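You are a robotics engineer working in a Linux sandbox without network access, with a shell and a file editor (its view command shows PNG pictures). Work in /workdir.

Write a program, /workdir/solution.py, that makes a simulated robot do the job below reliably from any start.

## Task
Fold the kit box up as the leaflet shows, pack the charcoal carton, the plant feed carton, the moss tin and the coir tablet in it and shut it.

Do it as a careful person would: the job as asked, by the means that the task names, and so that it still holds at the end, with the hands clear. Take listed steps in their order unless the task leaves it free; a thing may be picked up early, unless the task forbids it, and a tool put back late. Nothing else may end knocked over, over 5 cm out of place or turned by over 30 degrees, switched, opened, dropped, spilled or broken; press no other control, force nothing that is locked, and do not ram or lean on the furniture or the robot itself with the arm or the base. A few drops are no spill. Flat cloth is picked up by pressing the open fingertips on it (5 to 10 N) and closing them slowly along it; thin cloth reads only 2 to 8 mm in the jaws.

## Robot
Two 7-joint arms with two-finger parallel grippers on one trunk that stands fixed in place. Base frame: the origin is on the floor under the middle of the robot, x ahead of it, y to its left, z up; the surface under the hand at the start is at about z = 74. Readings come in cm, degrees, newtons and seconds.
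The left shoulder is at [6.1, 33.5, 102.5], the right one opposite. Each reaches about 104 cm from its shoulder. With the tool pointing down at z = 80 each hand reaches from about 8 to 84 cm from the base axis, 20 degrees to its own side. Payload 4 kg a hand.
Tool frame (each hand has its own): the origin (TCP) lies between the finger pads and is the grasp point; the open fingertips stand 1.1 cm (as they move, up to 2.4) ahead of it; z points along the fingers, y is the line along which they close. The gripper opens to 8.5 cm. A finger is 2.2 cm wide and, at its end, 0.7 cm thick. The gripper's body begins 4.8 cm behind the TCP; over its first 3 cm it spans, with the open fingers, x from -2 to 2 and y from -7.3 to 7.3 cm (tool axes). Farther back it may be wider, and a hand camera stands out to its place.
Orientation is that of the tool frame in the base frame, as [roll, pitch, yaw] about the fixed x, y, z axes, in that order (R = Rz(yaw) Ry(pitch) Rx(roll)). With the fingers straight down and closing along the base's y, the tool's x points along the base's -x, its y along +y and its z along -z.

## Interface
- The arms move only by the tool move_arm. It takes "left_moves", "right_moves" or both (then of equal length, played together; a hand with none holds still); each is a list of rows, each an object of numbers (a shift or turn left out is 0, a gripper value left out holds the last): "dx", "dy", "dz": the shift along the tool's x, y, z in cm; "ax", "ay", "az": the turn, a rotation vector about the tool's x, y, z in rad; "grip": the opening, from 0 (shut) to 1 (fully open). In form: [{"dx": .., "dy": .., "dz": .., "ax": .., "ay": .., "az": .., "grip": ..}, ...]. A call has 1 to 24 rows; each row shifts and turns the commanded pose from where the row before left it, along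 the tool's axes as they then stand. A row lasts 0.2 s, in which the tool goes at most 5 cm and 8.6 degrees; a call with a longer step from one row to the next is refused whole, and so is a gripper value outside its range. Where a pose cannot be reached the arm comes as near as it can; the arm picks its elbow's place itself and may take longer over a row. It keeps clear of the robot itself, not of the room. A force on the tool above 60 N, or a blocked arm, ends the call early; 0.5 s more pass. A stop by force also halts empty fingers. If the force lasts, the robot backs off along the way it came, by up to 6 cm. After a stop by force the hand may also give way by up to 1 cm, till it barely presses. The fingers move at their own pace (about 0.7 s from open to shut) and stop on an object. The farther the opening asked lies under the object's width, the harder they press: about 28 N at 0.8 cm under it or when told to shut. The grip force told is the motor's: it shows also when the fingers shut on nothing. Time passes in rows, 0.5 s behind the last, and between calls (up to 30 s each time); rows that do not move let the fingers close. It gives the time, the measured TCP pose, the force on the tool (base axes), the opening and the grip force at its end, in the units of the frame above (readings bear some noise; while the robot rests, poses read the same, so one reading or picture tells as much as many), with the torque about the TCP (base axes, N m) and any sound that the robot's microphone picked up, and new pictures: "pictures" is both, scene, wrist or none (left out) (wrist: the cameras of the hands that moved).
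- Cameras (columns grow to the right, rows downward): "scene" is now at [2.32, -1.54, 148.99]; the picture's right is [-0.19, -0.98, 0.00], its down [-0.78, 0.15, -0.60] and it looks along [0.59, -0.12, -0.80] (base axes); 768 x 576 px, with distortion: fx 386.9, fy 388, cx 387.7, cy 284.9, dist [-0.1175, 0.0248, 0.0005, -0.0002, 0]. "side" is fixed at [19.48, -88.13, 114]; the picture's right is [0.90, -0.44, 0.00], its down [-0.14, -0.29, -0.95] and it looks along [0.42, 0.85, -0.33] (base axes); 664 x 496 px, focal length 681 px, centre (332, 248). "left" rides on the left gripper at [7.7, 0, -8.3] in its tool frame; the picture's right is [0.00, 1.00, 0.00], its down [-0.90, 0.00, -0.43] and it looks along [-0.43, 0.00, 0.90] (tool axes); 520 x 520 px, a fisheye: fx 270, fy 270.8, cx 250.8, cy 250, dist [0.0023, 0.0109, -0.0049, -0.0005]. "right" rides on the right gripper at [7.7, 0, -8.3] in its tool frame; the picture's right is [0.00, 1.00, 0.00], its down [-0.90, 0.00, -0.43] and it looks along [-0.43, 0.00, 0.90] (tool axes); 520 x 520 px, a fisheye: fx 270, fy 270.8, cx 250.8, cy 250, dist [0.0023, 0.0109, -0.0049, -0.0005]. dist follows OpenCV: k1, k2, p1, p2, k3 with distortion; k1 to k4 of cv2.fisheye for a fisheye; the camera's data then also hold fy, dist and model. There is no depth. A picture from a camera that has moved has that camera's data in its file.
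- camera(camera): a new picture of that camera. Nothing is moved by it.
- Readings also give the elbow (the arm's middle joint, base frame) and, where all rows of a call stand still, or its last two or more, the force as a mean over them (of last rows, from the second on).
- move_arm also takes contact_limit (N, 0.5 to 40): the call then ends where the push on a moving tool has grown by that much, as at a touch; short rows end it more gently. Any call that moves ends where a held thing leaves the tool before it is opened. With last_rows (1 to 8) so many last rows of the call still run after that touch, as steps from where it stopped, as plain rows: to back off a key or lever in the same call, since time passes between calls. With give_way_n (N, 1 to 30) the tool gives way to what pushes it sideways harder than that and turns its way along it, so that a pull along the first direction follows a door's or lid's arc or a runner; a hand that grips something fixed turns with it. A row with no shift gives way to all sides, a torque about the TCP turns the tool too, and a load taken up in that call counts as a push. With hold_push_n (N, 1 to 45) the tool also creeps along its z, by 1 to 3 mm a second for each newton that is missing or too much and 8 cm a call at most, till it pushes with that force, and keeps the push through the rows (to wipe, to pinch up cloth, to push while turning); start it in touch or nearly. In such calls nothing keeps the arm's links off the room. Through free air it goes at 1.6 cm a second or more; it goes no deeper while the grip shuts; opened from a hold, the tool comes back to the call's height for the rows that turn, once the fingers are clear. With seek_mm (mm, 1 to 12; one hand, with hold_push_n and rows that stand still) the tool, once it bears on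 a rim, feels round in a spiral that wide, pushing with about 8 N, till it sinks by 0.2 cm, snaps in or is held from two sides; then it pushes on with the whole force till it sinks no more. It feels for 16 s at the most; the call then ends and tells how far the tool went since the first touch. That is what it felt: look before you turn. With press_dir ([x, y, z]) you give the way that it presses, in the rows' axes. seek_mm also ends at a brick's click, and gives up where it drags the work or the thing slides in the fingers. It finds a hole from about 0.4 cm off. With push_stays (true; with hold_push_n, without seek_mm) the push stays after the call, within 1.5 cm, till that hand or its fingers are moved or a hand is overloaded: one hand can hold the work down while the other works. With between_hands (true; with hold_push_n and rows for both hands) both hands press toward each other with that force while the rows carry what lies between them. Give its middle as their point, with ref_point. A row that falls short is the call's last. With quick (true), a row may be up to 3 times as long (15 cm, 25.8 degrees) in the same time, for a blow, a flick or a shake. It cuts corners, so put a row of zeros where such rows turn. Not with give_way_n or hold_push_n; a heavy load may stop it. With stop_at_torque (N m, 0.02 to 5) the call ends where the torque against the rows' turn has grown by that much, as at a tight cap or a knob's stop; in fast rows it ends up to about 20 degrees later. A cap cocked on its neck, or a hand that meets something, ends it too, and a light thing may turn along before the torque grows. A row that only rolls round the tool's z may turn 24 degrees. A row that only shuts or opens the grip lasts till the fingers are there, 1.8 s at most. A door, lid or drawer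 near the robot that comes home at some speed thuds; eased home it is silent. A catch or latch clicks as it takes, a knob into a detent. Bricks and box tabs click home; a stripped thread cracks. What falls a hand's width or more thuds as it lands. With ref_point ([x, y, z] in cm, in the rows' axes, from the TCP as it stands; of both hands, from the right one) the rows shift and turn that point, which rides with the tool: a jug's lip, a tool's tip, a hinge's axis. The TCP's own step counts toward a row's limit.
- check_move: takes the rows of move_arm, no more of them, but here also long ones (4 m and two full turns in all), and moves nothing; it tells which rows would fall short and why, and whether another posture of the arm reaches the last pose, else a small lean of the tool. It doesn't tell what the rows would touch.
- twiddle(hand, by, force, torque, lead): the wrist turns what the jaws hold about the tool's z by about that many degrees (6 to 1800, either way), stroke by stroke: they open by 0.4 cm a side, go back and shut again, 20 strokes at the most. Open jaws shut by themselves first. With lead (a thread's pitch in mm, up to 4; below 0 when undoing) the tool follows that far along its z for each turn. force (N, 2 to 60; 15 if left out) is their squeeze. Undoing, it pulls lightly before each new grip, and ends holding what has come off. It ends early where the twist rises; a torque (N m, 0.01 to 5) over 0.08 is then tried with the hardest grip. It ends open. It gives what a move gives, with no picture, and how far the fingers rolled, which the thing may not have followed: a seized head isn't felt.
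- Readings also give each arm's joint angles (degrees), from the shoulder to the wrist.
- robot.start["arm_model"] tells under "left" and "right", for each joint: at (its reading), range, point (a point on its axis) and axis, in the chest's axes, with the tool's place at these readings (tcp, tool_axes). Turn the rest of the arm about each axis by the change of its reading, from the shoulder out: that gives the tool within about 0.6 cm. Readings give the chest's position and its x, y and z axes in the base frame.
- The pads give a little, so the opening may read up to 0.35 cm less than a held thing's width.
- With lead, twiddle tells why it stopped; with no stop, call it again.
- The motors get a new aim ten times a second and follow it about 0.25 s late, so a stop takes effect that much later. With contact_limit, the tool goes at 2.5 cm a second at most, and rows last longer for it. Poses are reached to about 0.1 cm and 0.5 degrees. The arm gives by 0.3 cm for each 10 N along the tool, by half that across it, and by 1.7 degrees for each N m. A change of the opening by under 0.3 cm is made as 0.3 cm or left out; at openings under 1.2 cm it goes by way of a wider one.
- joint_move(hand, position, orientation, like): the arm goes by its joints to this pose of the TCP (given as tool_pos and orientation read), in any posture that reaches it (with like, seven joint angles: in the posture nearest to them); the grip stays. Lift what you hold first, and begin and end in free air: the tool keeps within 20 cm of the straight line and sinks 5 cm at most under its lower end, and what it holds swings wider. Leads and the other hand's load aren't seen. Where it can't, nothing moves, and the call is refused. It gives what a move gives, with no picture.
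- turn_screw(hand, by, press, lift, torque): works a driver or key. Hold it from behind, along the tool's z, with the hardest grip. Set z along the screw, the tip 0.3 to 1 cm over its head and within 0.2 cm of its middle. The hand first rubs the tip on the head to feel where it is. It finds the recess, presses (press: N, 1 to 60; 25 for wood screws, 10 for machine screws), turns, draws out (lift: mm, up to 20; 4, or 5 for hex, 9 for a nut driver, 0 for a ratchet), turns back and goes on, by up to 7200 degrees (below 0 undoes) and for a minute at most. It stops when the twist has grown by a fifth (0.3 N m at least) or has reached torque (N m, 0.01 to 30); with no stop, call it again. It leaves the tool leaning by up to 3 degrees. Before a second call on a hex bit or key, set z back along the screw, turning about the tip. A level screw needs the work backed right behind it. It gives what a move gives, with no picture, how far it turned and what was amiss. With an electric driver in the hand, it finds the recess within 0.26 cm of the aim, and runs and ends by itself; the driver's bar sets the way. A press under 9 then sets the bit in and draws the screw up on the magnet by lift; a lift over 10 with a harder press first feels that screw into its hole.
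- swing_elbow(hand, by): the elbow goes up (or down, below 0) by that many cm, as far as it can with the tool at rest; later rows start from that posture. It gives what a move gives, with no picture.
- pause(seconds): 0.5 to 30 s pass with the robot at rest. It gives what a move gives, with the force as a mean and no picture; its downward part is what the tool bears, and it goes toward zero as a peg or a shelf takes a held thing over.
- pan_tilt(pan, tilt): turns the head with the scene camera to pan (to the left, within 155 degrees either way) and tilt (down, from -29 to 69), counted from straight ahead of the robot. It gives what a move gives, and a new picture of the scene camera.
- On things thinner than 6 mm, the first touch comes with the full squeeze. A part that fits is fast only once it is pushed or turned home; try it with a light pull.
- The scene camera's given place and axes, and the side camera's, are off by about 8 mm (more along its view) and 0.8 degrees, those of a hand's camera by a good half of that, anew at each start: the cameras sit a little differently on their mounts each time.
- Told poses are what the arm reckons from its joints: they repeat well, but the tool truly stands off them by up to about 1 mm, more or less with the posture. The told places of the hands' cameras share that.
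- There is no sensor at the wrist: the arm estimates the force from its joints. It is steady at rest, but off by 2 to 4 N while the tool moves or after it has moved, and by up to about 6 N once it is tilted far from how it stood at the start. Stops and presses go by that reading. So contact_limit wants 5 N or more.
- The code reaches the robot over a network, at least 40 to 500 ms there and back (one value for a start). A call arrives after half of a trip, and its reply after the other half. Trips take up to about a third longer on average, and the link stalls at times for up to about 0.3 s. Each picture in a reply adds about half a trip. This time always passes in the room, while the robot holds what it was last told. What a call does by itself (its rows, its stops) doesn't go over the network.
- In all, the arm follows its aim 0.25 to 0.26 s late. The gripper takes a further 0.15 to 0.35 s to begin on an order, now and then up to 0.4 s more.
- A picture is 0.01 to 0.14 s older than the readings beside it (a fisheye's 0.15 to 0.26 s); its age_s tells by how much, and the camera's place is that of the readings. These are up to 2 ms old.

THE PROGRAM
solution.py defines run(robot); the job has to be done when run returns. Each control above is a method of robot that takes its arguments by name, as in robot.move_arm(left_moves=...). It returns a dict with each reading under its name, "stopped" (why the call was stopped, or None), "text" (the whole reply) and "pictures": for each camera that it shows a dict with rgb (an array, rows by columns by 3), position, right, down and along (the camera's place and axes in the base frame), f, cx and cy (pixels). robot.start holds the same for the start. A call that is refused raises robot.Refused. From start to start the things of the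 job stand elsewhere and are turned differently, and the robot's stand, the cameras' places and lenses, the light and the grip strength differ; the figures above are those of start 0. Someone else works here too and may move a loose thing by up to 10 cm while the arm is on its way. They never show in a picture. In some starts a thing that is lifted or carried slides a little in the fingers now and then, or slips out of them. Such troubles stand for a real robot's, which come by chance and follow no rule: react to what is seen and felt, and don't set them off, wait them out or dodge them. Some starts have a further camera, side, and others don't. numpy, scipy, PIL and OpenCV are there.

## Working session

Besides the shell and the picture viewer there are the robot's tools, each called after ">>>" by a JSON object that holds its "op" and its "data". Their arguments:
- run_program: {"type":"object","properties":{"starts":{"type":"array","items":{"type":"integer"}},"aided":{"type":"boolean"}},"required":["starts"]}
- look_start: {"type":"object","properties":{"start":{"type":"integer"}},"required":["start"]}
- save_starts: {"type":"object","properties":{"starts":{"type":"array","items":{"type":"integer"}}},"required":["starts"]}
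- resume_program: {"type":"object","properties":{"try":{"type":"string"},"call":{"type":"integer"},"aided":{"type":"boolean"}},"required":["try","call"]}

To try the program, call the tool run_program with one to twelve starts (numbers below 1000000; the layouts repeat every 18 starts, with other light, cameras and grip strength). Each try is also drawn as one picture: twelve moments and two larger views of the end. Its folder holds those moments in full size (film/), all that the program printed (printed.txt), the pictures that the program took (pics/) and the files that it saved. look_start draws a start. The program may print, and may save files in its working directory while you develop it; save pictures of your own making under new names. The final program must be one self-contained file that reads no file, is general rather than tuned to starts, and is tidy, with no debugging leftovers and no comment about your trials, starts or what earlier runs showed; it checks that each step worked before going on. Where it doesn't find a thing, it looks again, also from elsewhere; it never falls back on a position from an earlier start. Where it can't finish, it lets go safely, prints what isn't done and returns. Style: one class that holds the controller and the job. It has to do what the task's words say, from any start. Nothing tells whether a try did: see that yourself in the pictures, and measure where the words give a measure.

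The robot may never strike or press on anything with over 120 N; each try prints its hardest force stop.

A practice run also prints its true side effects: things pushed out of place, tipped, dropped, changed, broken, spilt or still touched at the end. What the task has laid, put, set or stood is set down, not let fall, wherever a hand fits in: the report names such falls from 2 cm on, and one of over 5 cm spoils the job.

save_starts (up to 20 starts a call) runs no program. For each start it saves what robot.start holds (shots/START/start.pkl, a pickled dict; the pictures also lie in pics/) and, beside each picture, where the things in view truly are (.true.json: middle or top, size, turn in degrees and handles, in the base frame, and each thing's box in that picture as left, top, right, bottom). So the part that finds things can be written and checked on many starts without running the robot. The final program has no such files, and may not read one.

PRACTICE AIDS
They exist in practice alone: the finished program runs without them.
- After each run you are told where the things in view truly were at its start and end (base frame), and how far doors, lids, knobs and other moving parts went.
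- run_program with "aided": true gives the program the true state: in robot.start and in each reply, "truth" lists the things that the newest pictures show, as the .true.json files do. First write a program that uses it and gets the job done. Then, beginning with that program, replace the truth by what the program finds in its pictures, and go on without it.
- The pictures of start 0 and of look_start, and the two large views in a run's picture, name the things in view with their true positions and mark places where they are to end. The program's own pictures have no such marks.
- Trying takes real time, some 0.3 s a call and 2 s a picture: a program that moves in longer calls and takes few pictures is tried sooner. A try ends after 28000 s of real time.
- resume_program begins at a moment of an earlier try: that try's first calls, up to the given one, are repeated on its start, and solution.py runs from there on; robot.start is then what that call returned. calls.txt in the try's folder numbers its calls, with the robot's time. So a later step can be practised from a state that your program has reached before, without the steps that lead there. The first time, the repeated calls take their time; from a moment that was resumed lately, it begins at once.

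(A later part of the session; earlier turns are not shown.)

View /workdir/start0/pics/000_scene.png

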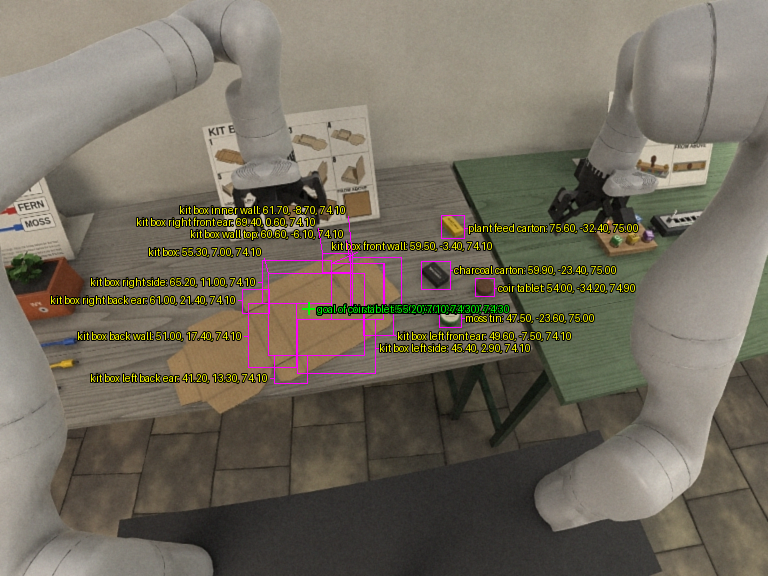

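```bash
cd /workdir && for r in 030_start63 030_start35; do echo == $r; grep -E '^=====|true \(|!!!!!' runs/$r/log.txt | awk '/=====/{if(p)print p; print; next}{p=$0}' | cut -c1-150 | head -24; done; ./lg 030_start35 'roll the' 16 200
```

```text
== 030_start63
===== find the box call 0 t=0
      THING coir tablet (54.0,-8.8,0) sure 0.98 true (53.9, -8.8, 74.9, -6.0, 0)
===== fold the near side call 4 t=9
      true (48.30,14.90,-1.0) NBE=-18 NFE=-18 NS=88
===== fold the far side call 23 t=58
      true (47.90,14.90,1.0) FBE=-11 FFE=-11 FS=86 NBE=-18 NFE=-18 NS=88
===== fold the near front ear call 38 t=95
      true (47.70,15.60,0.0) FBE=-11 FFE=-11 FS=86 NBE=-18 NFE=83 NS=83
===== fold the far front ear call 62 t=157
      true (47.70,15.60,0.0) FBE=-11 FFE=84 FS=82 NBE=-18 NFE=83 NS=83
===== fold the near back ear call 71 t=184
      true (47.60,15.70,0.0) FBE=-11 FFE=84 FS=82 NBE=84 NFE=83 NS=83
===== fold the far back ear call 87 t=224
      true (47.60,15.70,0.0) FBE=83 FFE=84 FS=82 NBE=84 NFE=83 NS=83
===== raise the front wall call 96 t=253
      true (47.50,15.50,0.0) FBE=83 FFE=84 FS=82 FW=44 NBE=84 NFE=83 NS=82
===== roll the inner wall call 118 t=300
!!!!! roll the inner wall RuntimeError('the front wall did not stay folded') 
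===== let go call 254 t=537
== 030_start35
===== find the box call 0 t=0
      THING coir tablet (69.2,-2.0,0) sure 0.94 true (69.0, -2.2, 74.9, 23.0, 0)
===== fold the near side call 4 t=9
      true (53.90,16.30,-3.0) NBE=-33 NFE=-33 NS=92
===== fold the far side call 48 t=103
      true (53.60,16.40,-1.0) FBE=-16 FFE=-16 FS=87 NBE=-33 NFE=-33 NS=92
===== fold the near front ear call 63 t=141
      true (53.30,16.00,-2.0) FBE=-16 FFE=-16 FS=87 NBE=-33 NFE=86 NS=86
===== fold the far front ear call 79 t=182
      true (53.30,16.00,-2.0) FBE=-16 FFE=84 FS=83 NBE=-33 NFE=86 NS=86
===== fold the near back ear call 88 t=210
      true (53.30,17.10,0.0) FBE=-16 FFE=84 FS=83 NBE=85 NFE=86 NS=86
===== fold the far back ear call 112 t=271
      true (53.30,17.10,0.0) FBE=84 FFE=84 FS=84 NBE=85 NFE=86 NS=86
===== raise the front wall call 121 t=298
      true (53.20,16.80,1.0) FBE=84 FFE=84 FS=84 FW=30 IW=10 NBE=85 NFE=86 NS=86 WT=18
===== roll the inner wall call 143 t=349
      true (53.10,16.80,1.0) FBE=84 FFE=90 FS=90 FW=89 IW=88 NBE=85 NFE=90 NS=90 WT=92
===== raise the back wall call 167 t=389
      true (50.90,14.70,0.0) FFE=90 FS=90 FW=90 IW=89 NFE=90 NS=90 WT=92
===== fold the near wing call 198 t=466
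      true (50.90,14.70,0.0) FFE=90 FS=90 FW=90 IW=89 NFE=90 NS=90 NW=56 WT=92
===== fold the far wing call 210 t=498
      true (50.90,14.70,0.0) FFE=90 FS=90 FW=90 IW=89 NFE=90 NS=90 NW=56 WT=92
===== roll the inner wall call 143 t=349
#144 351s roll_inner_wall Fl[5,0,35] R[-0.95,-21.62,4.07] w5.5 e0.06 j6=25 Fr[-1,-1,0]
      true (53.20,16.80,1.0) FBE=84 FFE=84 FS=84 FW=30 IW=10 NBE=85 NFE=86 NS=86 WT=18
#145 355s roll_inner_wall Fl[5,0,35] R[-0.93,-6.8,4.1] w5.5 e0.16 j6=19 Fr[1,-2,4]
      true (53.20,16.80,1.0) FBE=84 FFE=96 FS=84 FW=91 IW=22 NBE=85 NFE=94 NS=86 WT=58
#146 357s roll_inner_wall Fl[5,0,35] R[-0.91,-6.79,3.6] w5.0 e0.18 j6=23 Fr[0,-2,5]
      true (53.20,16.80,1.0) FBE=84 FFE=97 FS=87 FW=91 IW=22 NBE=85 NFE=95 NS=87 WT=73
#147 358s roll_inner_wall Fl[5,0,36] R[-0.92,-6.92,3.2] w4.3 e0.21 j6=29 Fr[0,-2,3]
      true (53.20,16.80,1.0) FBE=84 FFE=92 FS=89 FW=89 IW=23 NBE=85 NFE=92 NS=89 WT=87
#148 359s roll_inner_wall Fl[5,0,36] R[-0.92,-7.16,2.75] w3.6 e0.14 j6=35 Fr[-1,-2,4]
      true (53.20,16.80,1.0) FBE=84 FFE=90 FS=90 FW=88 IW=28 NBE=85 NFE=90 NS=90 WT=97
#149 361s roll_inner_wall Fl[5,0,35] R[-0.9,-7.5,2.74] w2.9 e0.44 j6=43 Fr[1,-1,2] STOP stopped in row 1 (right hand): the held thing left the tool[[-12.8,50.3,-17.9,102.1,-32.8,32.8,29.6],[28.6,53.0,
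      true (53.20,16.80,1.0) FBE=84 FFE=90 FS=90 FW=88 IW=40 NBE=85 NFE=90 NS=90 WT=97
#150 362s roll_inner_wall Fl[5,0,36] R[-0.9,-7.6,2.7] w2.6 e0.43 j6=44 Fr[-2,-4,9]
      true (53.20,16.80,1.0) FBE=84 FFE=90 FS=90 FW=88 IW=45 NBE=85 NFE=90 NS=90 WT=97
#151 363s roll_inner_wall Fl[5,0,35] R[-0.96,-7.93,2.42] w1.9 e0.35 j6=51 Fr[0,-4,8]
```

```bash
cd /workdir && ./lg 030_start63 'fold the near front ear' 28 200; ./lg 030_start63 'fold the near back ear' 40 200
```

```text
===== fold the near front ear call 38 t=95
      PLAN [47.9 14.9  0.5] -> [47.8 16.   0. ] [] short [-5.7 -5.5] edge 31.25
#39 96s withdraw Fl[0,2,2] R[-0.55,-4.55,4.89] w0.0 e2.50 j6=22 Fr[-1,2,0]
      true (47.70,14.50,0.0) FBE=-11 FFE=-11 FS=86 NBE=-18 NFE=-18 NS=87
#40 99s withdraw L[-6.01,16.05,19.53] w0.0 e0.07 j6=58 Fl[0,1,-1] R[-6.01,-13.95,19.56] w0.0 e0.05 j6=68 Fr[0,1,1]
      true (47.70,14.50,0.0) FFE=-11 NBE=-18 NFE=-18 NS=87
#41 103s slide L[-8.07,-0.09,7.04] w4.0 e0.12 j6=37 Fl[1,0,1] Fr[-1,0,0]
      true (47.70,14.50,0.0) FBE=-11 FFE=-11 FS=86 NBE=-18 NFE=-18 NS=87
#42 105s slide L[-8.2,0.02,2.48] w4.0 e0.06 j6=29 Fl[-1,2,0] Fr[-1,0,0]
      true (47.70,14.50,0.0) FBE=-11 FFE=-11 FS=86 NBE=-18 NFE=-18 NS=87
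#43 107s slide L[-8.18,0.04,2.36] w0.3 e0.05 j6=29 Fl[0,1,0] Fr[-1,0,0]
      true (47.90,14.50,0.0) FBE=-11 FFE=-11 FS=86 NBE=-18 NFE=-18 NS=90
#44 111s slide L[-8.26,1.22,2.35] w0.3 e0.17 j6=28 Fl[-1,-2,4] Fr[-1,0,0]
      true (47.80,15.60,0.0) FBE=-11 FFE=-11 FS=86 NBE=-18 NFE=-18 NS=90
#45 113s slide L[-8.27,1.23,2.28] w3.0 e0.09 j6=28 Fl[0,1,2] Fr[-1,0,0]
      true (47.80,15.60,0.0) FBE=-11 FFE=-11 FS=86 NBE=-18 NFE=-18 NS=88
#46 118s withdraw L[-5.98,16.06,19.62] w0.0 e0.08 j6=58 Fl[-2,1,0] R[-5.87,-14.0,19.67] w0.0 e0.15 j6=68 Fr[-1,0,-1]
      true (47.80,15.60,0.0) FFE=-11 NBE=-18 NFE=-18 NS=88
#47 118s look L[-5.98,16.06,19.62] w0.0 e0.00 j6=58 Fl[-2,1,0] R[-5.88,-14.0,19.65] w0.0 e0.02 j6=68 Fr[-1,0,-1]
      true (47.80,15.60,0.0) FFE=-11 NBE=-18 NFE=-18 NS=88
      SEEN 0.72 (47.80,15.58,-0.2) FBE=-32 FFE=-32 FS=87 NBE=-32 NFE=-32 NS=90 err [(-0.0), (-0.0), (-0.2)] {} 0.0s
      PLAN [47.8 15.6 -0.2] -> [47.8 15.6 -0.2] [] short [-5.5 -5.5] edge 31.25
#48 120s withdraw L[-5.95,16.06,19.63] w0.0 e0.08 j6=58 Fl[-2,1,1] R[-6.07,-14.0,19.56] w0.0 e0.06 j6=68 Fr[-1,2,1]
      true (47.80,15.60,0.0) FFE=-11 NBE=-18 NFE=-18 NS=88
#49 122s pin L[-0.12,1.89,7.36] w0.0 e0.16 j6=41 Fl[-2,1,0] Fr[-1,1,1]
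      true (47.80,15.60,0.0) FBE=-11 FFE=-11 FS=86 NBE=-18 NFE=-18 NS=88
#50 125s pin L[-0.01,2.01,0.75] w0.0 e0.10 j6=32 Fl[-1,0,0] Fr[-1,2,1]
      true (47.80,15.60,0.0) FBE=-11 FFE=-11 FS=86 NBE=-18 NFE=-18 NS=88
===== fold the near back ear call 71 t=184
      PLAN [47.8 15.6 -0.2] -> [47.8 15.6 -0.2] [] short [-5.5 -5.5] edge 31.25
#72 185s withdraw L[-0.64,2.15,5.54] w0.0 e1.78 j6=37 Fl[-2,0,-1] Fr[-1,1,0]
      true (47.60,15.70,0.0) FBE=-11 FFE=84 FS=82 NBE=-18 NFE=83 NS=83
#73 187s withdraw L[-5.94,15.97,19.69] w0.0 e0.13 j6=58 Fl[-1,0,0] R[-5.99,-13.96,19.48] w0.0 e0.12 j6=68 Fr[-1,1,0]
      true (47.60,15.70,0.0) FFE=84 NBE=-18 NFE=83 NS=83
#74 189s pin Fl[-1,0,2] R[0.08,-2.97,7.4] w0.0 e0.12 j6=32 Fr[-1,2,-1]
      true (47.60,15.70,0.0) FBE=-11 FFE=84 FS=82 NBE=-18 NFE=83 NS=83
#75 193s pin Fl[-1,0,2] R[0.02,-3.13,0.73] w0.0 e0.14 j6=24 Fr[-1,0,1]
      true (47.60,15.70,0.0) FBE=-11 FFE=84 FS=82 NBE=-18 NFE=83 NS=83
#76 194s lean_on Fl[-1,0,2] R[-0.06,-3.19,0.31] w0.0 e0.58 j6=21 Fr[-3,-1,34]
      true (47.60,15.70,0.0) FBE=-11 FFE=84 FS=82 NBE=-18 NFE=83 NS=83
#77 196s withdraw L[-6.03,15.95,19.56] w0.0 e0.07 j6=58 Fl[-1,1,0] Fr[-3,0,36]
      true (47.60,15.70,0.0) FBE=-11 FFE=84 FS=82 NBE=-18 NFE=83 NS=83
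#78 196s look L[-6.04,15.96,19.57] w0.0 e0.02 j6=58 Fl[-1,1,1] Fr[-3,0,36]
      true (47.60,15.70,0.0) FBE=-11 FFE=84 FS=82 NBE=-18 NFE=83 NS=83
      SEEN 0.83 (47.68,15.73,-0.1) FBE=-32 FFE=84 FS=85 NBE=-32 NFE=84 NS=85 err [(0.1), (0.0), (-0.1)] {} 0.0s
#79 200s fold_ear L[-9.18,12.53,6.0] w5.0 e0.07 j6=30 Fl[-3,0,0] Fr[-3,0,35]
      true (47.60,15.70,0.0) FFE=84 FS=82 NBE=-18 NFE=83 NS=83
#80 202s fold_ear L[-9.05,12.57,3.01] w5.0 e0.07 j6=24 Fl[0,0,0] Fr[-3,1,35]
      true (47.60,15.70,0.0) FFE=84 FS=82 NBE=-18 NFE=83 NS=83
#81 204s fold_ear L[-8.2,12.61,3.01] w0.7 e0.02 j6=24 Fl[-2,-1,0] Fr[-3,0,36]
      true (47.60,15.70,0.0) FFE=84 FS=82 NFE=83 NS=87
#82 209s fold_ear L[-5.84,4.69,3.0] w0.7 e0.02 j6=33 Fl[0,-1,1] Fr[-3,1,35]
      true (47.60,15.70,0.0) FBE=-11 FFE=84 FS=82 NBE=143 NFE=83 NS=84
#83 215s fold_ear Fl[-1,0,0] Fr[-3,1,36]
      true (47.60,15.70,0.0) FBE=-11 FFE=84 FS=82 NBE=143 NFE=83 NS=83
#84 218s fold_ear L[-3.87,8.69,3.03] w0.6 e0.04 j6=30 Fl[-2,0,1] Fr[-3,1,36]
      true (47.60,15.70,0.0) FBE=-11 FFE=84 FS=82 NBE=84 NFE=83 NS=83
#85 220s fold_ear L[-3.96,8.66,7.55] w2.0 e0.08 j6=38 Fl[0,1,1] Fr[-3,0,36]
      true (47.60,15.70,0.0) FBE=-11 FFE=84 FS=82 NBE=84 NFE=83 NS=83
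#86 223s withdraw L[-6.0,15.96,19.53] w0.0 e0.06 j6=58 Fl[0,1,0] Fr[-3,0,36]
      true (47.60,15.70,0.0) FBE=-11 FFE=84 FS=82 NBE=84 NFE=83 NS=83
#87 224s look L[-5.96,15.94,19.56] w0.0 e0.05 j6=58 Fl[-2,0,1] Fr[-3,1,36]
      true (47.60,15.70,0.0) FBE=-11 FFE=84 FS=82 NBE=84 NFE=83 NS=83
      SEEN 0.90 (47.69,15.75,-0.1) FBE=-32 FFE=84 FS=85 NBE=84 NFE=84 NS=85 err [(0.1), (0.1), (-0.1)] {'NBE': 0} 0.1s
===== fold the far back ear call 87 t=224
#88 228s fold_ear L[9.06,12.55,5.97] w5.0 e0.05 j6=53 Fl[-1,1,1] Fr[-3,1,36]
      true (47.60,15.70,0.0) FBE=-11 FFE=84 FS=82 NFE=83 NS=83
#89 230s fold_ear L[9.17,12.48,3.07] w5.0 e0.10 j6=49 Fl[-1,1,1] Fr[-3,1,36]
```

```bash
cd /workdir && grep -nE '^=====|!!!!!|PLAN|STOP|out of reach' runs/030_start28/log.txt | cut -c1-330 | head -50; cat runs/030_start28/printed.txt
```

```text
1:===== find the box call 0 t=0
14:===== fold the near side call 4 t=8
15:      PLAN [60.4 10.6 -5.6] -> [62.8 29.   0. ] [] short [ 1.7 -0.5] edge 46.25
29:      PLAN [62.2 21.9 -2.7] -> [62.2 21.9 -2.7] [] short [-0.1 -0.1] edge 46.25
72:===== fold the far side call 30 t=64
100:!!!!! fold the far side RuntimeError('the far side did not stay folded') 
103:#45 106s let_go:1381<run:1418 Fl[-1,0,1] R[-0.74,-8.47,3.07] w1.4 e3.11 j6=39 Fr[1,2,2] STOP stopped in row 2 (right hand): the held thing left the tool; the commanded pose is now the measured one[[-3.5,32.3,3.8,78.6,-2.1,69.3,11.0],[15.1,63.1,-30.5,65.8,1.3,38.8,-30.0]]
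114:      PLAN [61.2 20.5 -2. ] -> [61.2 20.5 -2. ] [] short [0.8 0.8] edge 46.25
149:===== fold the near front ear call 65 t=149
150:      PLAN [61.2 20.5 -2. ] -> [58.8 10.   0. ] ['moss tin'] short [ 6.5 -1.4] edge 46.25
190:      PLAN [60.7 20.  -2.4] -> [58.8 10.   0. ] [] short [ 5.8 -1.4] edge 46.25
199:#88 190s slide:869<make_room:845 L[-8.69,-4.14,2.3] w0.3 e6.39 j6=42 Fl[1,0,3] Fr[1,1,0] | left hand out of reach,approached as far as the arm can: row 8 (row 8: the arm would meet the other arm; short by 0.7 cm and 0.0 degrees)
201:!!!!! fold the near front ear RuntimeError('a pose is out of reach') 
214:      PLAN [60.  16.  -1.6] -> [58.8 10.   0. ] [] short [ 2.9 -1.4] edge 46.25
223:#98 212s slide:869<make_room:845 L[-8.72,-3.89,2.33] w0.3 e2.45 j6=42 Fl[0,0,4] Fr[0,1,1] | left hand out of reach,approached as far as the arm can: row 11 (row 11: the arm would meet the other arm; short by 0.3 cm and 0.0 degrees)
225:!!!!! fold the near front ear RuntimeError('a pose is out of reach') 
238:      PLAN [59.2 12.3 -0.7] -> [59.2 12.3 -0.7] [] short [0.2 0.2] edge 46.25
271:===== fold the far front ear call 118 t=259
291:===== fold the near back ear call 127 t=286
292:      PLAN [59.3 12.3 -0.6] -> [58.8 10.   0. ] [] short [ 0.3 -1.4] edge 46.25
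312:      PLAN [58.8 10.  -0.1] -> [58.8 10.  -0.1] [] short [-1.3 -1.3] edge 46.25
345:===== fold the far back ear call 151 t=347
365:===== raise the front wall call 160 t=374
366:      PLAN [58.8 10.1 -0.1] -> [58.8 10.1 -0.1] [] short [-1.3 -1.3] edge 46.25
390:#172 398s raise_front:1013<run:1418 Fl[4,0,34] R[-4.35,-16.04,5.95] w5.0 e1.77 j6=52 Fr[0,1,0] STOP stopped in row 9 (right hand): the held thing left the tool; the commanded pose is now the measured one[[-11.1,57.7,-30.6,89.2,-9.6,32.6,2.4],[47.4,46.9,15.0,83.1,7.5,51.9,-130.3]]
413:===== roll the inner wall call 182 t=420
461:===== raise the back wall call 205 t=461
462:      PLAN [58.9  9.8  2.4] -> [58.8  5.   0. ] [] short [ 1.5 -1.3] edge 46.25
477:#213 482s withdraw:697<look:755 L[-8.16,0.01,2.21] w0.3 e23.71 j6=54 Fl[0,0,0] R[-5.25,-9.44,19.53] w0.0 e4.63 j6=74 Fr[0,1,0] | left hand out of reach,approached as far as the arm can: row 1 (row 1: the arm would meet the other arm; short by 3.6 cm and 0.0 degrees)
479:!!!!! raise the back wall RuntimeError('a pose is out of reach') 
482:#215 484s let_go:1381<run:1418 L[-8.16,0.01,2.2] w1.8 e7.00 j6=54 Fl[0,0,0] Fr[0,1,0] | left hand out of reach,approached as far as the arm can: row 1 (row 1: the arm would meet the other arm; short by 3.5 cm and 0.0 degrees)
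486:#217 487s let_go:1381<run:1418 L[-8.16,0.01,2.29] w3.3 e7.00 j6=54 Fl[1,0,0] Fr[0,1,0] | left hand out of reach,approached as far as the arm can: row 1 (row 1: the arm would meet the other arm; short by 3.5 cm and 0.0 degrees)
490:#219 489s let_go:1381<run:1418 L[-8.16,0.01,2.49] w4.8 e7.00 j6=54 Fl[0,0,0] Fr[0,1,0] | left hand out of reach,approached as far as the arm can: row 1 (row 1: the arm would meet the other arm; short by 3.5 cm and 0.0 degrees)
492:===== let go call 219 t=489
495:#221 492s let_go:1381<run:1422 L[-8.16,0.01,2.8] w6.3 e7.00 j6=54 Fl[1,0,0] Fr[0,1,0] | left hand out of reach,approached as far as the arm can: row 1 (row 1: the arm would meet the other arm; short by 3.5 cm and 0.0 degrees)
497:!!!!! let go RuntimeError('a pose is out of reach') 
500:#223 494s let_go:1381<run:1422 L[-8.16,0.01,3.25] w7.8 e7.00 j6=54 Fl[0,0,0] Fr[0,1,0] | left hand out of reach,approached as far as the arm can: row 1 (row 1: the arm would meet the other arm; short by 3.5 cm and 0.0 degrees)
504:#225 497s let_go:1381<run:1422 L[-8.16,0.01,3.51] w8.5 e7.00 j6=54 Fl[0,0,0] Fr[1,1,0] | left hand out of reach,approached as far as the arm can: row 1 (row 1: the arm would meet the other arm; short by 3.5 cm and 0.0 degrees)
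508:#227 499s let_go:1381<run:1422 L[-8.16,0.01,3.51] w8.5 e7.00 j6=54 Fl[0,0,0] Fr[1,1,0] | left hand out of reach,approached as far as the arm can: row 1 (row 1: the arm would meet the other arm; short by 3.5 cm and 0.0 degrees)
fold the far side: the far side did not stay folded
fold the near front ear: a pose is out of reach
fold the near front ear: a pose is out of reach
raise the back wall: a pose is out of reach
raise the back wall: a pose is out of reach
raise the back wall: a pose is out of reach
raise the back wall: a pose is out of reach
Not done: raise the back wall; fold the near wing; fold the far wing; crease the wings; fold the flap; pack the charcoal carton; pack the plant feed carton; pack the moss tin; pack the coir tablet; shut the box
let go: a pose is out of reach
let go: a pose is out of reach
let go: a pose is out of reach
let go: a pose is out of reach
```

```bash
cd /workdir && ./lg 030_start35 'fold the near side' 95 170 | grep -v '^      true' | head -60
```

```text
===== fold the near side call 4 t=9
      PLAN [49.1 15.2  8.2] -> [53.2 16.5  0. ] [] short [ 3.  -1.2] edge 36.25
#5 13s withdraw L[-6.01,15.99,19.66] w0.0 e0.08 j6=58 Fl[1,-1,2] R[-5.99,-14.08,19.66] w0.0 e0.11 j6=69 Fr[0,1,3]
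#6 16s slide L[10.84,11.09,5.22] w0.0 e0.09 j6=45 Fl[0,1,0] R[-10.78,-10.79,5.21] w0.0 e0.23 j6=22 Fr[0,-2,2]
#7 17s slide L[10.74,10.98,0.3] w0.0 e0.52 j6=38 Fl[-2,0,13] R[-10.85,-11.01,0.34] w0.0 e0.44 j6=16 Fr[-3,-1,12]
#8 21s slide L[17.39,9.86,0.29] w0.0 e0.52 j6=53 Fl[-3,3,13] R[-7.6,-8.32,0.33] w0.0 e0.46 j6=14 Fr[-3,-2,10]
#9 24s withdraw L[-5.97,15.92,19.5] w0.0 e0.10 j6=61 Fl[0,1,2] R[-5.96,-14.08,19.59] w0.0 e0.09 j6=72 Fr[-1,-1,2]
#10 25s look L[-5.97,15.93,19.51] w0.0 e0.01 j6=61 Fl[0,1,2] R[-5.89,-14.08,19.57] w0.0 e0.07 j6=72 Fr[-1,-2,1]
      SEEN 0.98 (53.27,16.51,-0.2)  err [(-0.0), (0.0), (-0.2)] {} 0.0s
      PLAN [53.3 16.5 -0.2] -> [53.3 16.5 -0.2] [] short [-1.2 -1.2] edge 36.25
#11 27s withdraw L[-5.97,16.01,19.62] w0.0 e0.06 j6=61 Fl[0,2,2] R[-5.98,-13.99,19.59] w0.0 e0.02 j6=72 Fr[1,-2,0]
#12 29s pin Fl[0,1,2] R[0.07,-4.06,7.32] w0.0 e0.09 j6=35 Fr[0,-3,2]
#13 32s pin Fl[0,1,2] R[-0.11,-3.99,0.8] w0.0 e0.12 j6=27 Fr[0,-1,2]
#14 34s lean_on Fl[0,1,2] R[-0.18,-4.03,0.29] w0.0 e0.64 j6=24 Fr[-1,-2,33]
#15 35s withdraw L[-6.07,16.0,19.57] w0.0 e0.07 j6=61 Fl[0,2,2] Fr[0,-2,34]
#16 36s look L[-6.06,16.0,19.58] w0.0 e0.01 j6=61 Fl[0,2,2] Fr[0,-2,34]
      SEEN 0.98 (53.30,16.52,-0.2)  err [(-0.0), (0.0), (-0.2)] {} 0.0s
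#17 40s fold_side L[-11.85,4.01,1.2] w5.0 e0.04 j6=17 Fl[0,2,2] Fr[0,-2,36]
#18 41s fold_side L[-11.54,4.07,0.25] w5.0 e0.28 j6=16 Fl[-2,1,9] Fr[0,-2,36]
#19 42s fold_side L[-10.62,4.01,0.2] w5.2 e0.60 j6=19 Fl[-8,0,11] Fr[0,-2,36]
#20 44s fold_side L[-10.52,4.01,0.17] w5.3 e0.98 j6=20 Fl[-15,1,13] Fr[0,-2,35]
#21 45s fold_side L[-10.25,4.19,0.16] w5.0 e2.85 j6=20 Fl[0,1,5] Fr[1,1,8] STOP stopped in row 3 (right hand): the force on the tool passed its limit at 60 N [[25.6,36.8,
!!!!! fold the near side RuntimeError('stopped in row 3 (right hand): the force on the tool passed its limit at 60 N ') 
#22 47s let_go L[-10.28,4.19,0.5] w6.5 e0.01 j6=20 Fl[1,0,2] Fr[0,-3,5]
#23 48s let_go L[-10.79,4.15,7.48] w6.5 e0.12 j6=32 Fl[0,-1,2] Fr[1,-3,5]
#24 50s let_go Fl[1,-1,2] R[0.04,-4.02,0.38] w1.6 e0.04 j6=23 Fr[0,0,5]
#25 51s let_go Fl[1,-1,2] R[-0.2,-7.67,6.21] w1.5 e0.18 j6=28 Fr[1,-1,1]
#26 55s withdraw L[-5.89,16.0,19.54] w0.0 e0.12 j6=61 Fl[0,1,2] R[-5.89,-14.01,19.68] w0.0 e0.15 j6=72 Fr[-1,-3,2]
#27 56s withdraw L[-6.01,15.98,19.59] w0.0 e0.02 j6=61 Fl[0,1,2] R[-5.98,-14.03,19.57] w0.0 e0.04 j6=73 Fr[1,-2,3]
#28 57s look L[-6.0,15.98,19.57] w0.0 e0.02 j6=61 Fl[0,1,2] R[-5.98,-14.01,19.55] w0.0 e0.03 j6=73 Fr[1,-2,3]
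      SEEN 0.99 (53.68,16.33,-1.6)  err [(-0.0), (0.0), (0.4)] {'NS': 0} 0.1s
      PLAN [53.7 16.3 -1.6] -> [53.7 16.3 -1.6] [] short [-1.6 -1.6] edge 36.25
#29 59s withdraw L[-6.03,15.97,19.56] w0.0 e0.05 j6=61 Fl[-1,1,2] R[-6.05,-13.94,19.53] w0.0 e0.10 j6=72 Fr[-2,-1,4]
#30 60s pin Fl[0,1,2] R[-0.01,-4.0,7.36] w0.0 e0.02 j6=34 Fr[1,-1,4]
#31 64s pin Fl[0,1,2] R[-0.04,-4.0,0.74] w0.0 e0.11 j6=26 Fr[0,-1,1]
#32 66s lean_on Fl[-1,1,2] R[-0.14,-4.1,0.31] w0.0 e0.62 j6=23 Fr[-1,-1,33]
#33 67s withdraw L[-6.05,16.05,19.64] w0.0 e0.10 j6=61 Fl[0,1,2] Fr[-2,-2,35]
#34 68s look L[-6.05,16.04,19.64] w0.0 e0.01 j6=61 Fl[0,1,2] Fr[-2,-2,35]
      SEEN 0.98 (53.67,16.35,-1.6)  err [(-0.0), (0.0), (0.4)] {} 0.0s
#35 72s fold_side L[-11.86,4.06,1.22] w5.0 e0.06 j6=19 Fl[0,2,1] Fr[-1,-2,34]
#36 73s fold_side L[-11.57,3.95,0.23] w5.1 e0.27 j6=17 Fl[-1,1,9] Fr[-1,-2,34]
#37 74s fold_side L[-10.62,3.9,0.2] w5.2 e0.61 j6=19 Fl[-10,-1,10] Fr[-1,-2,34]
#38 76s fold_side L[-10.54,3.91,0.19] w5.3 e0.88 j6=20 Fl[-14,-1,11] Fr[-1,-2,34]
#39 78s fold_side L[-9.75,4.04,2.4] w5.2 e0.96 j6=25 Fl[-13,2,3] Fr[0,0,34]
#40 80s fold_side L[-12.08,3.9,0.5] w5.0 e0.10 j6=16 Fl[0,0,2] Fr[0,0,34]
#41 84s fold_side L[-5.88,3.89,4.11] w5.1 e0.26 j6=30 Fl[-5,1,4] Fr[0,0,35]
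#42 87s bend L[-2.48,3.84,2.87] w5.1 e0.66 j6=31 Fl[-6,2,12] Fr[0,0,35]
#43 88s bend L[-2.15,3.84,2.5] w5.2 e0.97 j6=32 Fl[-6,0,18] Fr[0,0,35]
#44 89s bend L[-2.02,3.85,2.29] w5.2 e0.92 j6=32 Fl[-6,2,18] Fr[0,0,35]
#45 96s bend Fl[-3,1,10] Fr[0,0,35]
#46 98s bend L[-8.14,3.95,3.17] w5.0 e0.08 j6=25 Fl[-1,0,1] Fr[0,0,36]
#47 102s withdraw L[-5.99,15.93,19.55] w0.0 e0.06 j6=61 Fl[2,0,3] Fr[-1,-1,36]
```

```bash
cd /workdir && nproc; ./lg 030_start28 'fold the far side' 30 170; ./lg 030_start28 'raise the front' 48 170
```

```text
2
===== fold the far side call 30 t=64
#31 68s fold_side L[11.89,3.94,1.42] w5.0 e0.22 j6=87 Fl[-1,-1,-1] Fr[2,3,34]
      true (62.50,21.90,-4.0) NBE=-28 NFE=-28 NS=90
#32 69s fold_side L[11.64,4.02,0.23] w5.0 e0.28 j6=85 Fl[-1,0,3] Fr[2,3,33]
      true (62.50,21.90,-4.0) NFE=-28 NS=90
#33 71s fold_side L[10.58,4.05,0.21] w5.2 e0.58 j6=80 Fl[9,1,0] Fr[1,2,34]
      true (62.40,21.90,-4.0) NFE=-28 NS=90
#34 72s fold_side L[10.2,4.2,0.27] w5.2 e0.73 j6=78 Fl[11,2,0] Fr[-1,0,35]
      true (62.10,21.90,-3.0) NFE=-28 NS=90
#35 73s fold_side L[10.03,4.3,0.32] w5.2 e0.89 j6=77 Fl[13,3,0] Fr[-2,0,36]
      true (62.00,21.90,-2.0) FS=2 NFE=-28 NS=90
#36 76s fold_side L[9.1,4.38,2.85] w5.2 e0.94 j6=77 Fl[11,3,2] Fr[-3,0,36]
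      true (61.90,21.90,-2.0) FS=32 NBE=-28 NFE=-28 NS=90
#37 77s fold_side L[12.09,4.01,0.52] w5.0 e0.01 j6=88 Fl[0,1,-1] Fr[-3,0,36]
      true (61.90,21.90,-2.0) FS=10 NBE=-28 NFE=-28 NS=90
#38 82s fold_side L[5.72,4.01,4.04] w5.0 e0.07 j6=74 Fl[0,0,0] Fr[-3,0,35]
      true (61.90,21.90,-2.0) FS=10 NBE=-28 NFE=-28 NS=90
#39 85s bend L[2.54,3.97,2.16] w5.0 e0.11 j6=66 Fl[0,0,1] Fr[-3,0,36]
      true (61.90,21.90,-2.0) FS=10 NBE=-28 NFE=-28 NS=90
#40 91s bend Fl[0,0,1] Fr[-3,0,36]
      true (61.90,21.90,-2.0) FS=10 NBE=-28 NFE=-28 NS=90
#41 94s bend L[8.11,4.0,3.03] w5.0 e0.08 j6=78 Fl[-1,0,0] Fr[-3,0,36]
      true (61.90,21.90,-2.0) FS=10 NBE=-28 NFE=-28 NS=90
#42 98s withdraw L[-6.0,15.89,19.56] w0.0 e0.12 j6=69 Fl[-1,1,1] Fr[-3,0,36]
      true (61.90,21.90,-2.0) FS=10 NBE=-28 NFE=-28 NS=90
#43 98s look L[-5.98,15.96,19.54] w0.0 e0.08 j6=69 Fl[-1,0,1] Fr[-3,0,36]
      true (61.90,21.90,-2.0) FS=10 NBE=-28 NFE=-28 NS=90
      SEEN 0.90 (61.85,21.85,-1.7) FBE=-32 FFE=-32 FS=13 NBE=-32 NFE=-32 NS=93 err [(-0.0), (-0.1), (0.3)] {'FS': 3} 0.1s
!!!!! fold the far side RuntimeError('the far side did not stay folded') 
#44 105s let_go Fl[-1,0,1] R[-0.0,-4.48,-0.25] w1.7 e0.55 j6=36 Fr[-4,-3,31]
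===== raise the front wall call 160 t=374
      PLAN [58.8 10.1 -0.1] -> [58.8 10.1 -0.1] [] short [-1.3 -1.3] edge 46.25
#161 376s withdraw Fl[0,-2,0] R[-0.76,-3.59,4.5] w0.0 e2.78 j6=40 Fr[1,1,2]
      true (58.60,9.80,0.0) FBE=85 FFE=84 FS=85 NBE=86 NFE=84 NS=86
#162 378s withdraw L[-5.94,16.01,19.53] w0.0 e0.08 j6=66 Fl[0,-1,0] R[-5.96,-14.0,19.66] w0.0 e0.09 j6=74 Fr[1,0,0]
      true (58.60,9.80,0.0) FBE=85 FFE=84 NBE=86 NFE=84
#163 379s pin L[-0.0,-0.51,7.4] w0.0 e0.05 j6=43 Fl[1,0,0] Fr[0,0,-1]
      true (58.60,9.80,0.0) FBE=85 FFE=84 FS=85 NBE=86 NFE=84 NS=86
#164 382s pin L[0.03,-0.48,0.86] w0.0 e0.02 j6=36 Fl[0,-1,0] Fr[0,0,-1]
      true (58.60,9.80,0.0) FBE=85 FFE=84 FS=85 NBE=86 NFE=84 NS=86
#165 384s lean_on L[-0.08,-0.47,0.29] w0.0 e0.60 j6=33 Fl[1,-1,35] Fr[0,0,-1]
      true (58.60,9.80,0.0) FBE=85 FFE=84 FS=85 NBE=86 NFE=84 NS=86
#166 385s withdraw Fl[1,-1,35] R[-6.06,-14.01,19.55] w0.0 e0.06 j6=74 Fr[0,0,0]
      true (58.60,9.80,0.0) FBE=85 FFE=84 FS=85 NBE=86 NFE=84 NS=86
#167 386s look Fl[1,-1,35] R[-6.06,-14.01,19.57] w0.0 e0.02 j6=74 Fr[0,0,0]
      true (58.60,9.80,0.0) FBE=85 FFE=84 FS=85 NBE=86 NFE=84 NS=86
      SEEN 0.96 (58.54,9.67,-0.3) FBE=87 FFE=87 FS=85 NBE=84 NFE=84 NS=85 err [(-0.1), (-0.1), (-0.3)] {} 0.0s
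#168 390s raise_front Fl[1,-1,35] R[-6.22,-18.06,1.32] w5.0 e0.12 j6=36 Fr[1,1,0]
      true (58.60,9.80,0.0) FBE=85 FFE=84 FS=85 NBE=86 NFE=84 NS=86
#169 390s raise_front Fl[1,-1,35] R[-5.96,-18.13,0.17] w5.0 e0.14 j6=35 Fr[-1,1,3]
      true (58.60,9.80,0.0) FBE=85 FFE=84 FS=85 NBE=86 NFE=84 NS=86
#170 393s raise_front Fl[2,-1,35] R[-5.12,-18.03,0.14] w5.2 e0.93 j6=37 Fr[-10,1,6]
      true (58.60,9.80,0.0) FBE=85 FFE=84 FS=85 NBE=86 NFE=84 NS=86
#171 395s raise_front Fl[3,-1,35] R[-4.71,-17.62,3.07] w5.1 e1.44 j6=44 Fr[-9,-1,-4]
      true (58.70,9.90,1.0) FBE=85 FFE=84 FS=85 FW=18 NBE=86 NFE=84 NS=86 WT=2
#172 398s raise_front Fl[4,0,34] R[-4.35,-16.04,5.95] w5.0 e1.77 j6=52 Fr[0,1,0] STOP stopped in row 9 (right hand): the held thing left the tool[[-11.1,57.7,-30.6,89.2,-
      true (58.90,10.00,2.0) FBE=85 FFE=84 FS=85 FW=11 NBE=86 NFE=83 NS=86
#173 399s raise_front Fl[4,0,34] R[-5.61,-15.88,6.38] w5.0 e0.45 j6=51 Fr[0,0,0]
      true (58.90,10.00,2.0) FBE=85 FFE=84 FS=85 FW=11 NBE=86 NFE=83 NS=86
#174 402s raise_front Fl[4,0,34] R[-8.59,-17.58,3.44] w5.0 e0.44 j6=39 Fr[0,0,0]
      true (58.90,10.00,2.0) FBE=85 FFE=84 FS=85 FW=11 NBE=86 NFE=83 NS=86
#175 403s raise_front Fl[4,0,34] R[-8.64,-17.51,9.39] w5.0 e0.10 j6=47 Fr[1,1,1]
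      true (58.90,10.00,2.0) FBE=85 FFE=84 FS=85 FW=11 NBE=86 NFE=83 NS=86
#176 407s raise_front Fl[4,0,34] R[-1.11,-18.82,4.3] w5.0 e0.19 j6=35 Fr[0,1,1]
      true (58.90,10.00,2.0) FBE=85 FFE=84 FS=85 FW=11 NBE=86 NFE=83 NS=86
#177 409s raise_front Fl[4,0,34] R[-0.94,-16.83,2.02] w5.0 e0.07 j6=32 Fr[1,1,0]
      true (58.90,10.00,2.0) FBE=85 FFE=84 FS=85 FW=11 NBE=86 NFE=83 NS=86
#178 412s raise_front Fl[4,0,34] R[-0.94,-6.67,10.6] w5.0 e0.09 j6=39 Fr[1,-2,2]
      true (58.90,10.00,2.0) FBE=85 FFE=89 FS=85 FW=83 IW=6 NBE=86 NFE=89 NS=85 WT=7
#179 414s raise_front Fl[4,0,34] Fr[1,-2,3]
      true (58.90,10.00,2.0) FBE=85 FFE=89 FS=85 FW=83 IW=6 NBE=86 NFE=89 NS=85 WT=7
#180 417s raise_front Fl[3,0,35] R[-1.01,-20.67,6.87] w5.0 e0.11 j6=37 Fr[-1,1,0]
      true (58.90,10.00,2.0) FBE=85 FFE=84 FS=85 FW=43 NBE=86 NFE=84 NS=85
#181 419s withdraw Fl[3,0,35] R[-5.87,-14.0,19.58] w0.0 e0.13 j6=74 Fr[1,-1,-1]
      true (58.90,10.00,2.0) FBE=85 FFE=84 FS=85 FW=43 NBE=86 NFE=84 NS=85
#182 420s look Fl[3,0,34] R[-5.89,-13.95,19.61] w0.0 e0.06 j6=74 Fr[1,0,-2]
      true (58.90,10.00,2.0) FBE=85 FFE=84 FS=85 FW=43 NBE=86 NFE=84 NS=85
      SEEN 0.99 (58.91,9.94,2.4) FBE=87 FFE=87 FS=85 FW=44 NBE=84 NFE=84 NS=85 err [(0.0), (-0.1), (0.4)] {'FW': 1} 0.1s
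```

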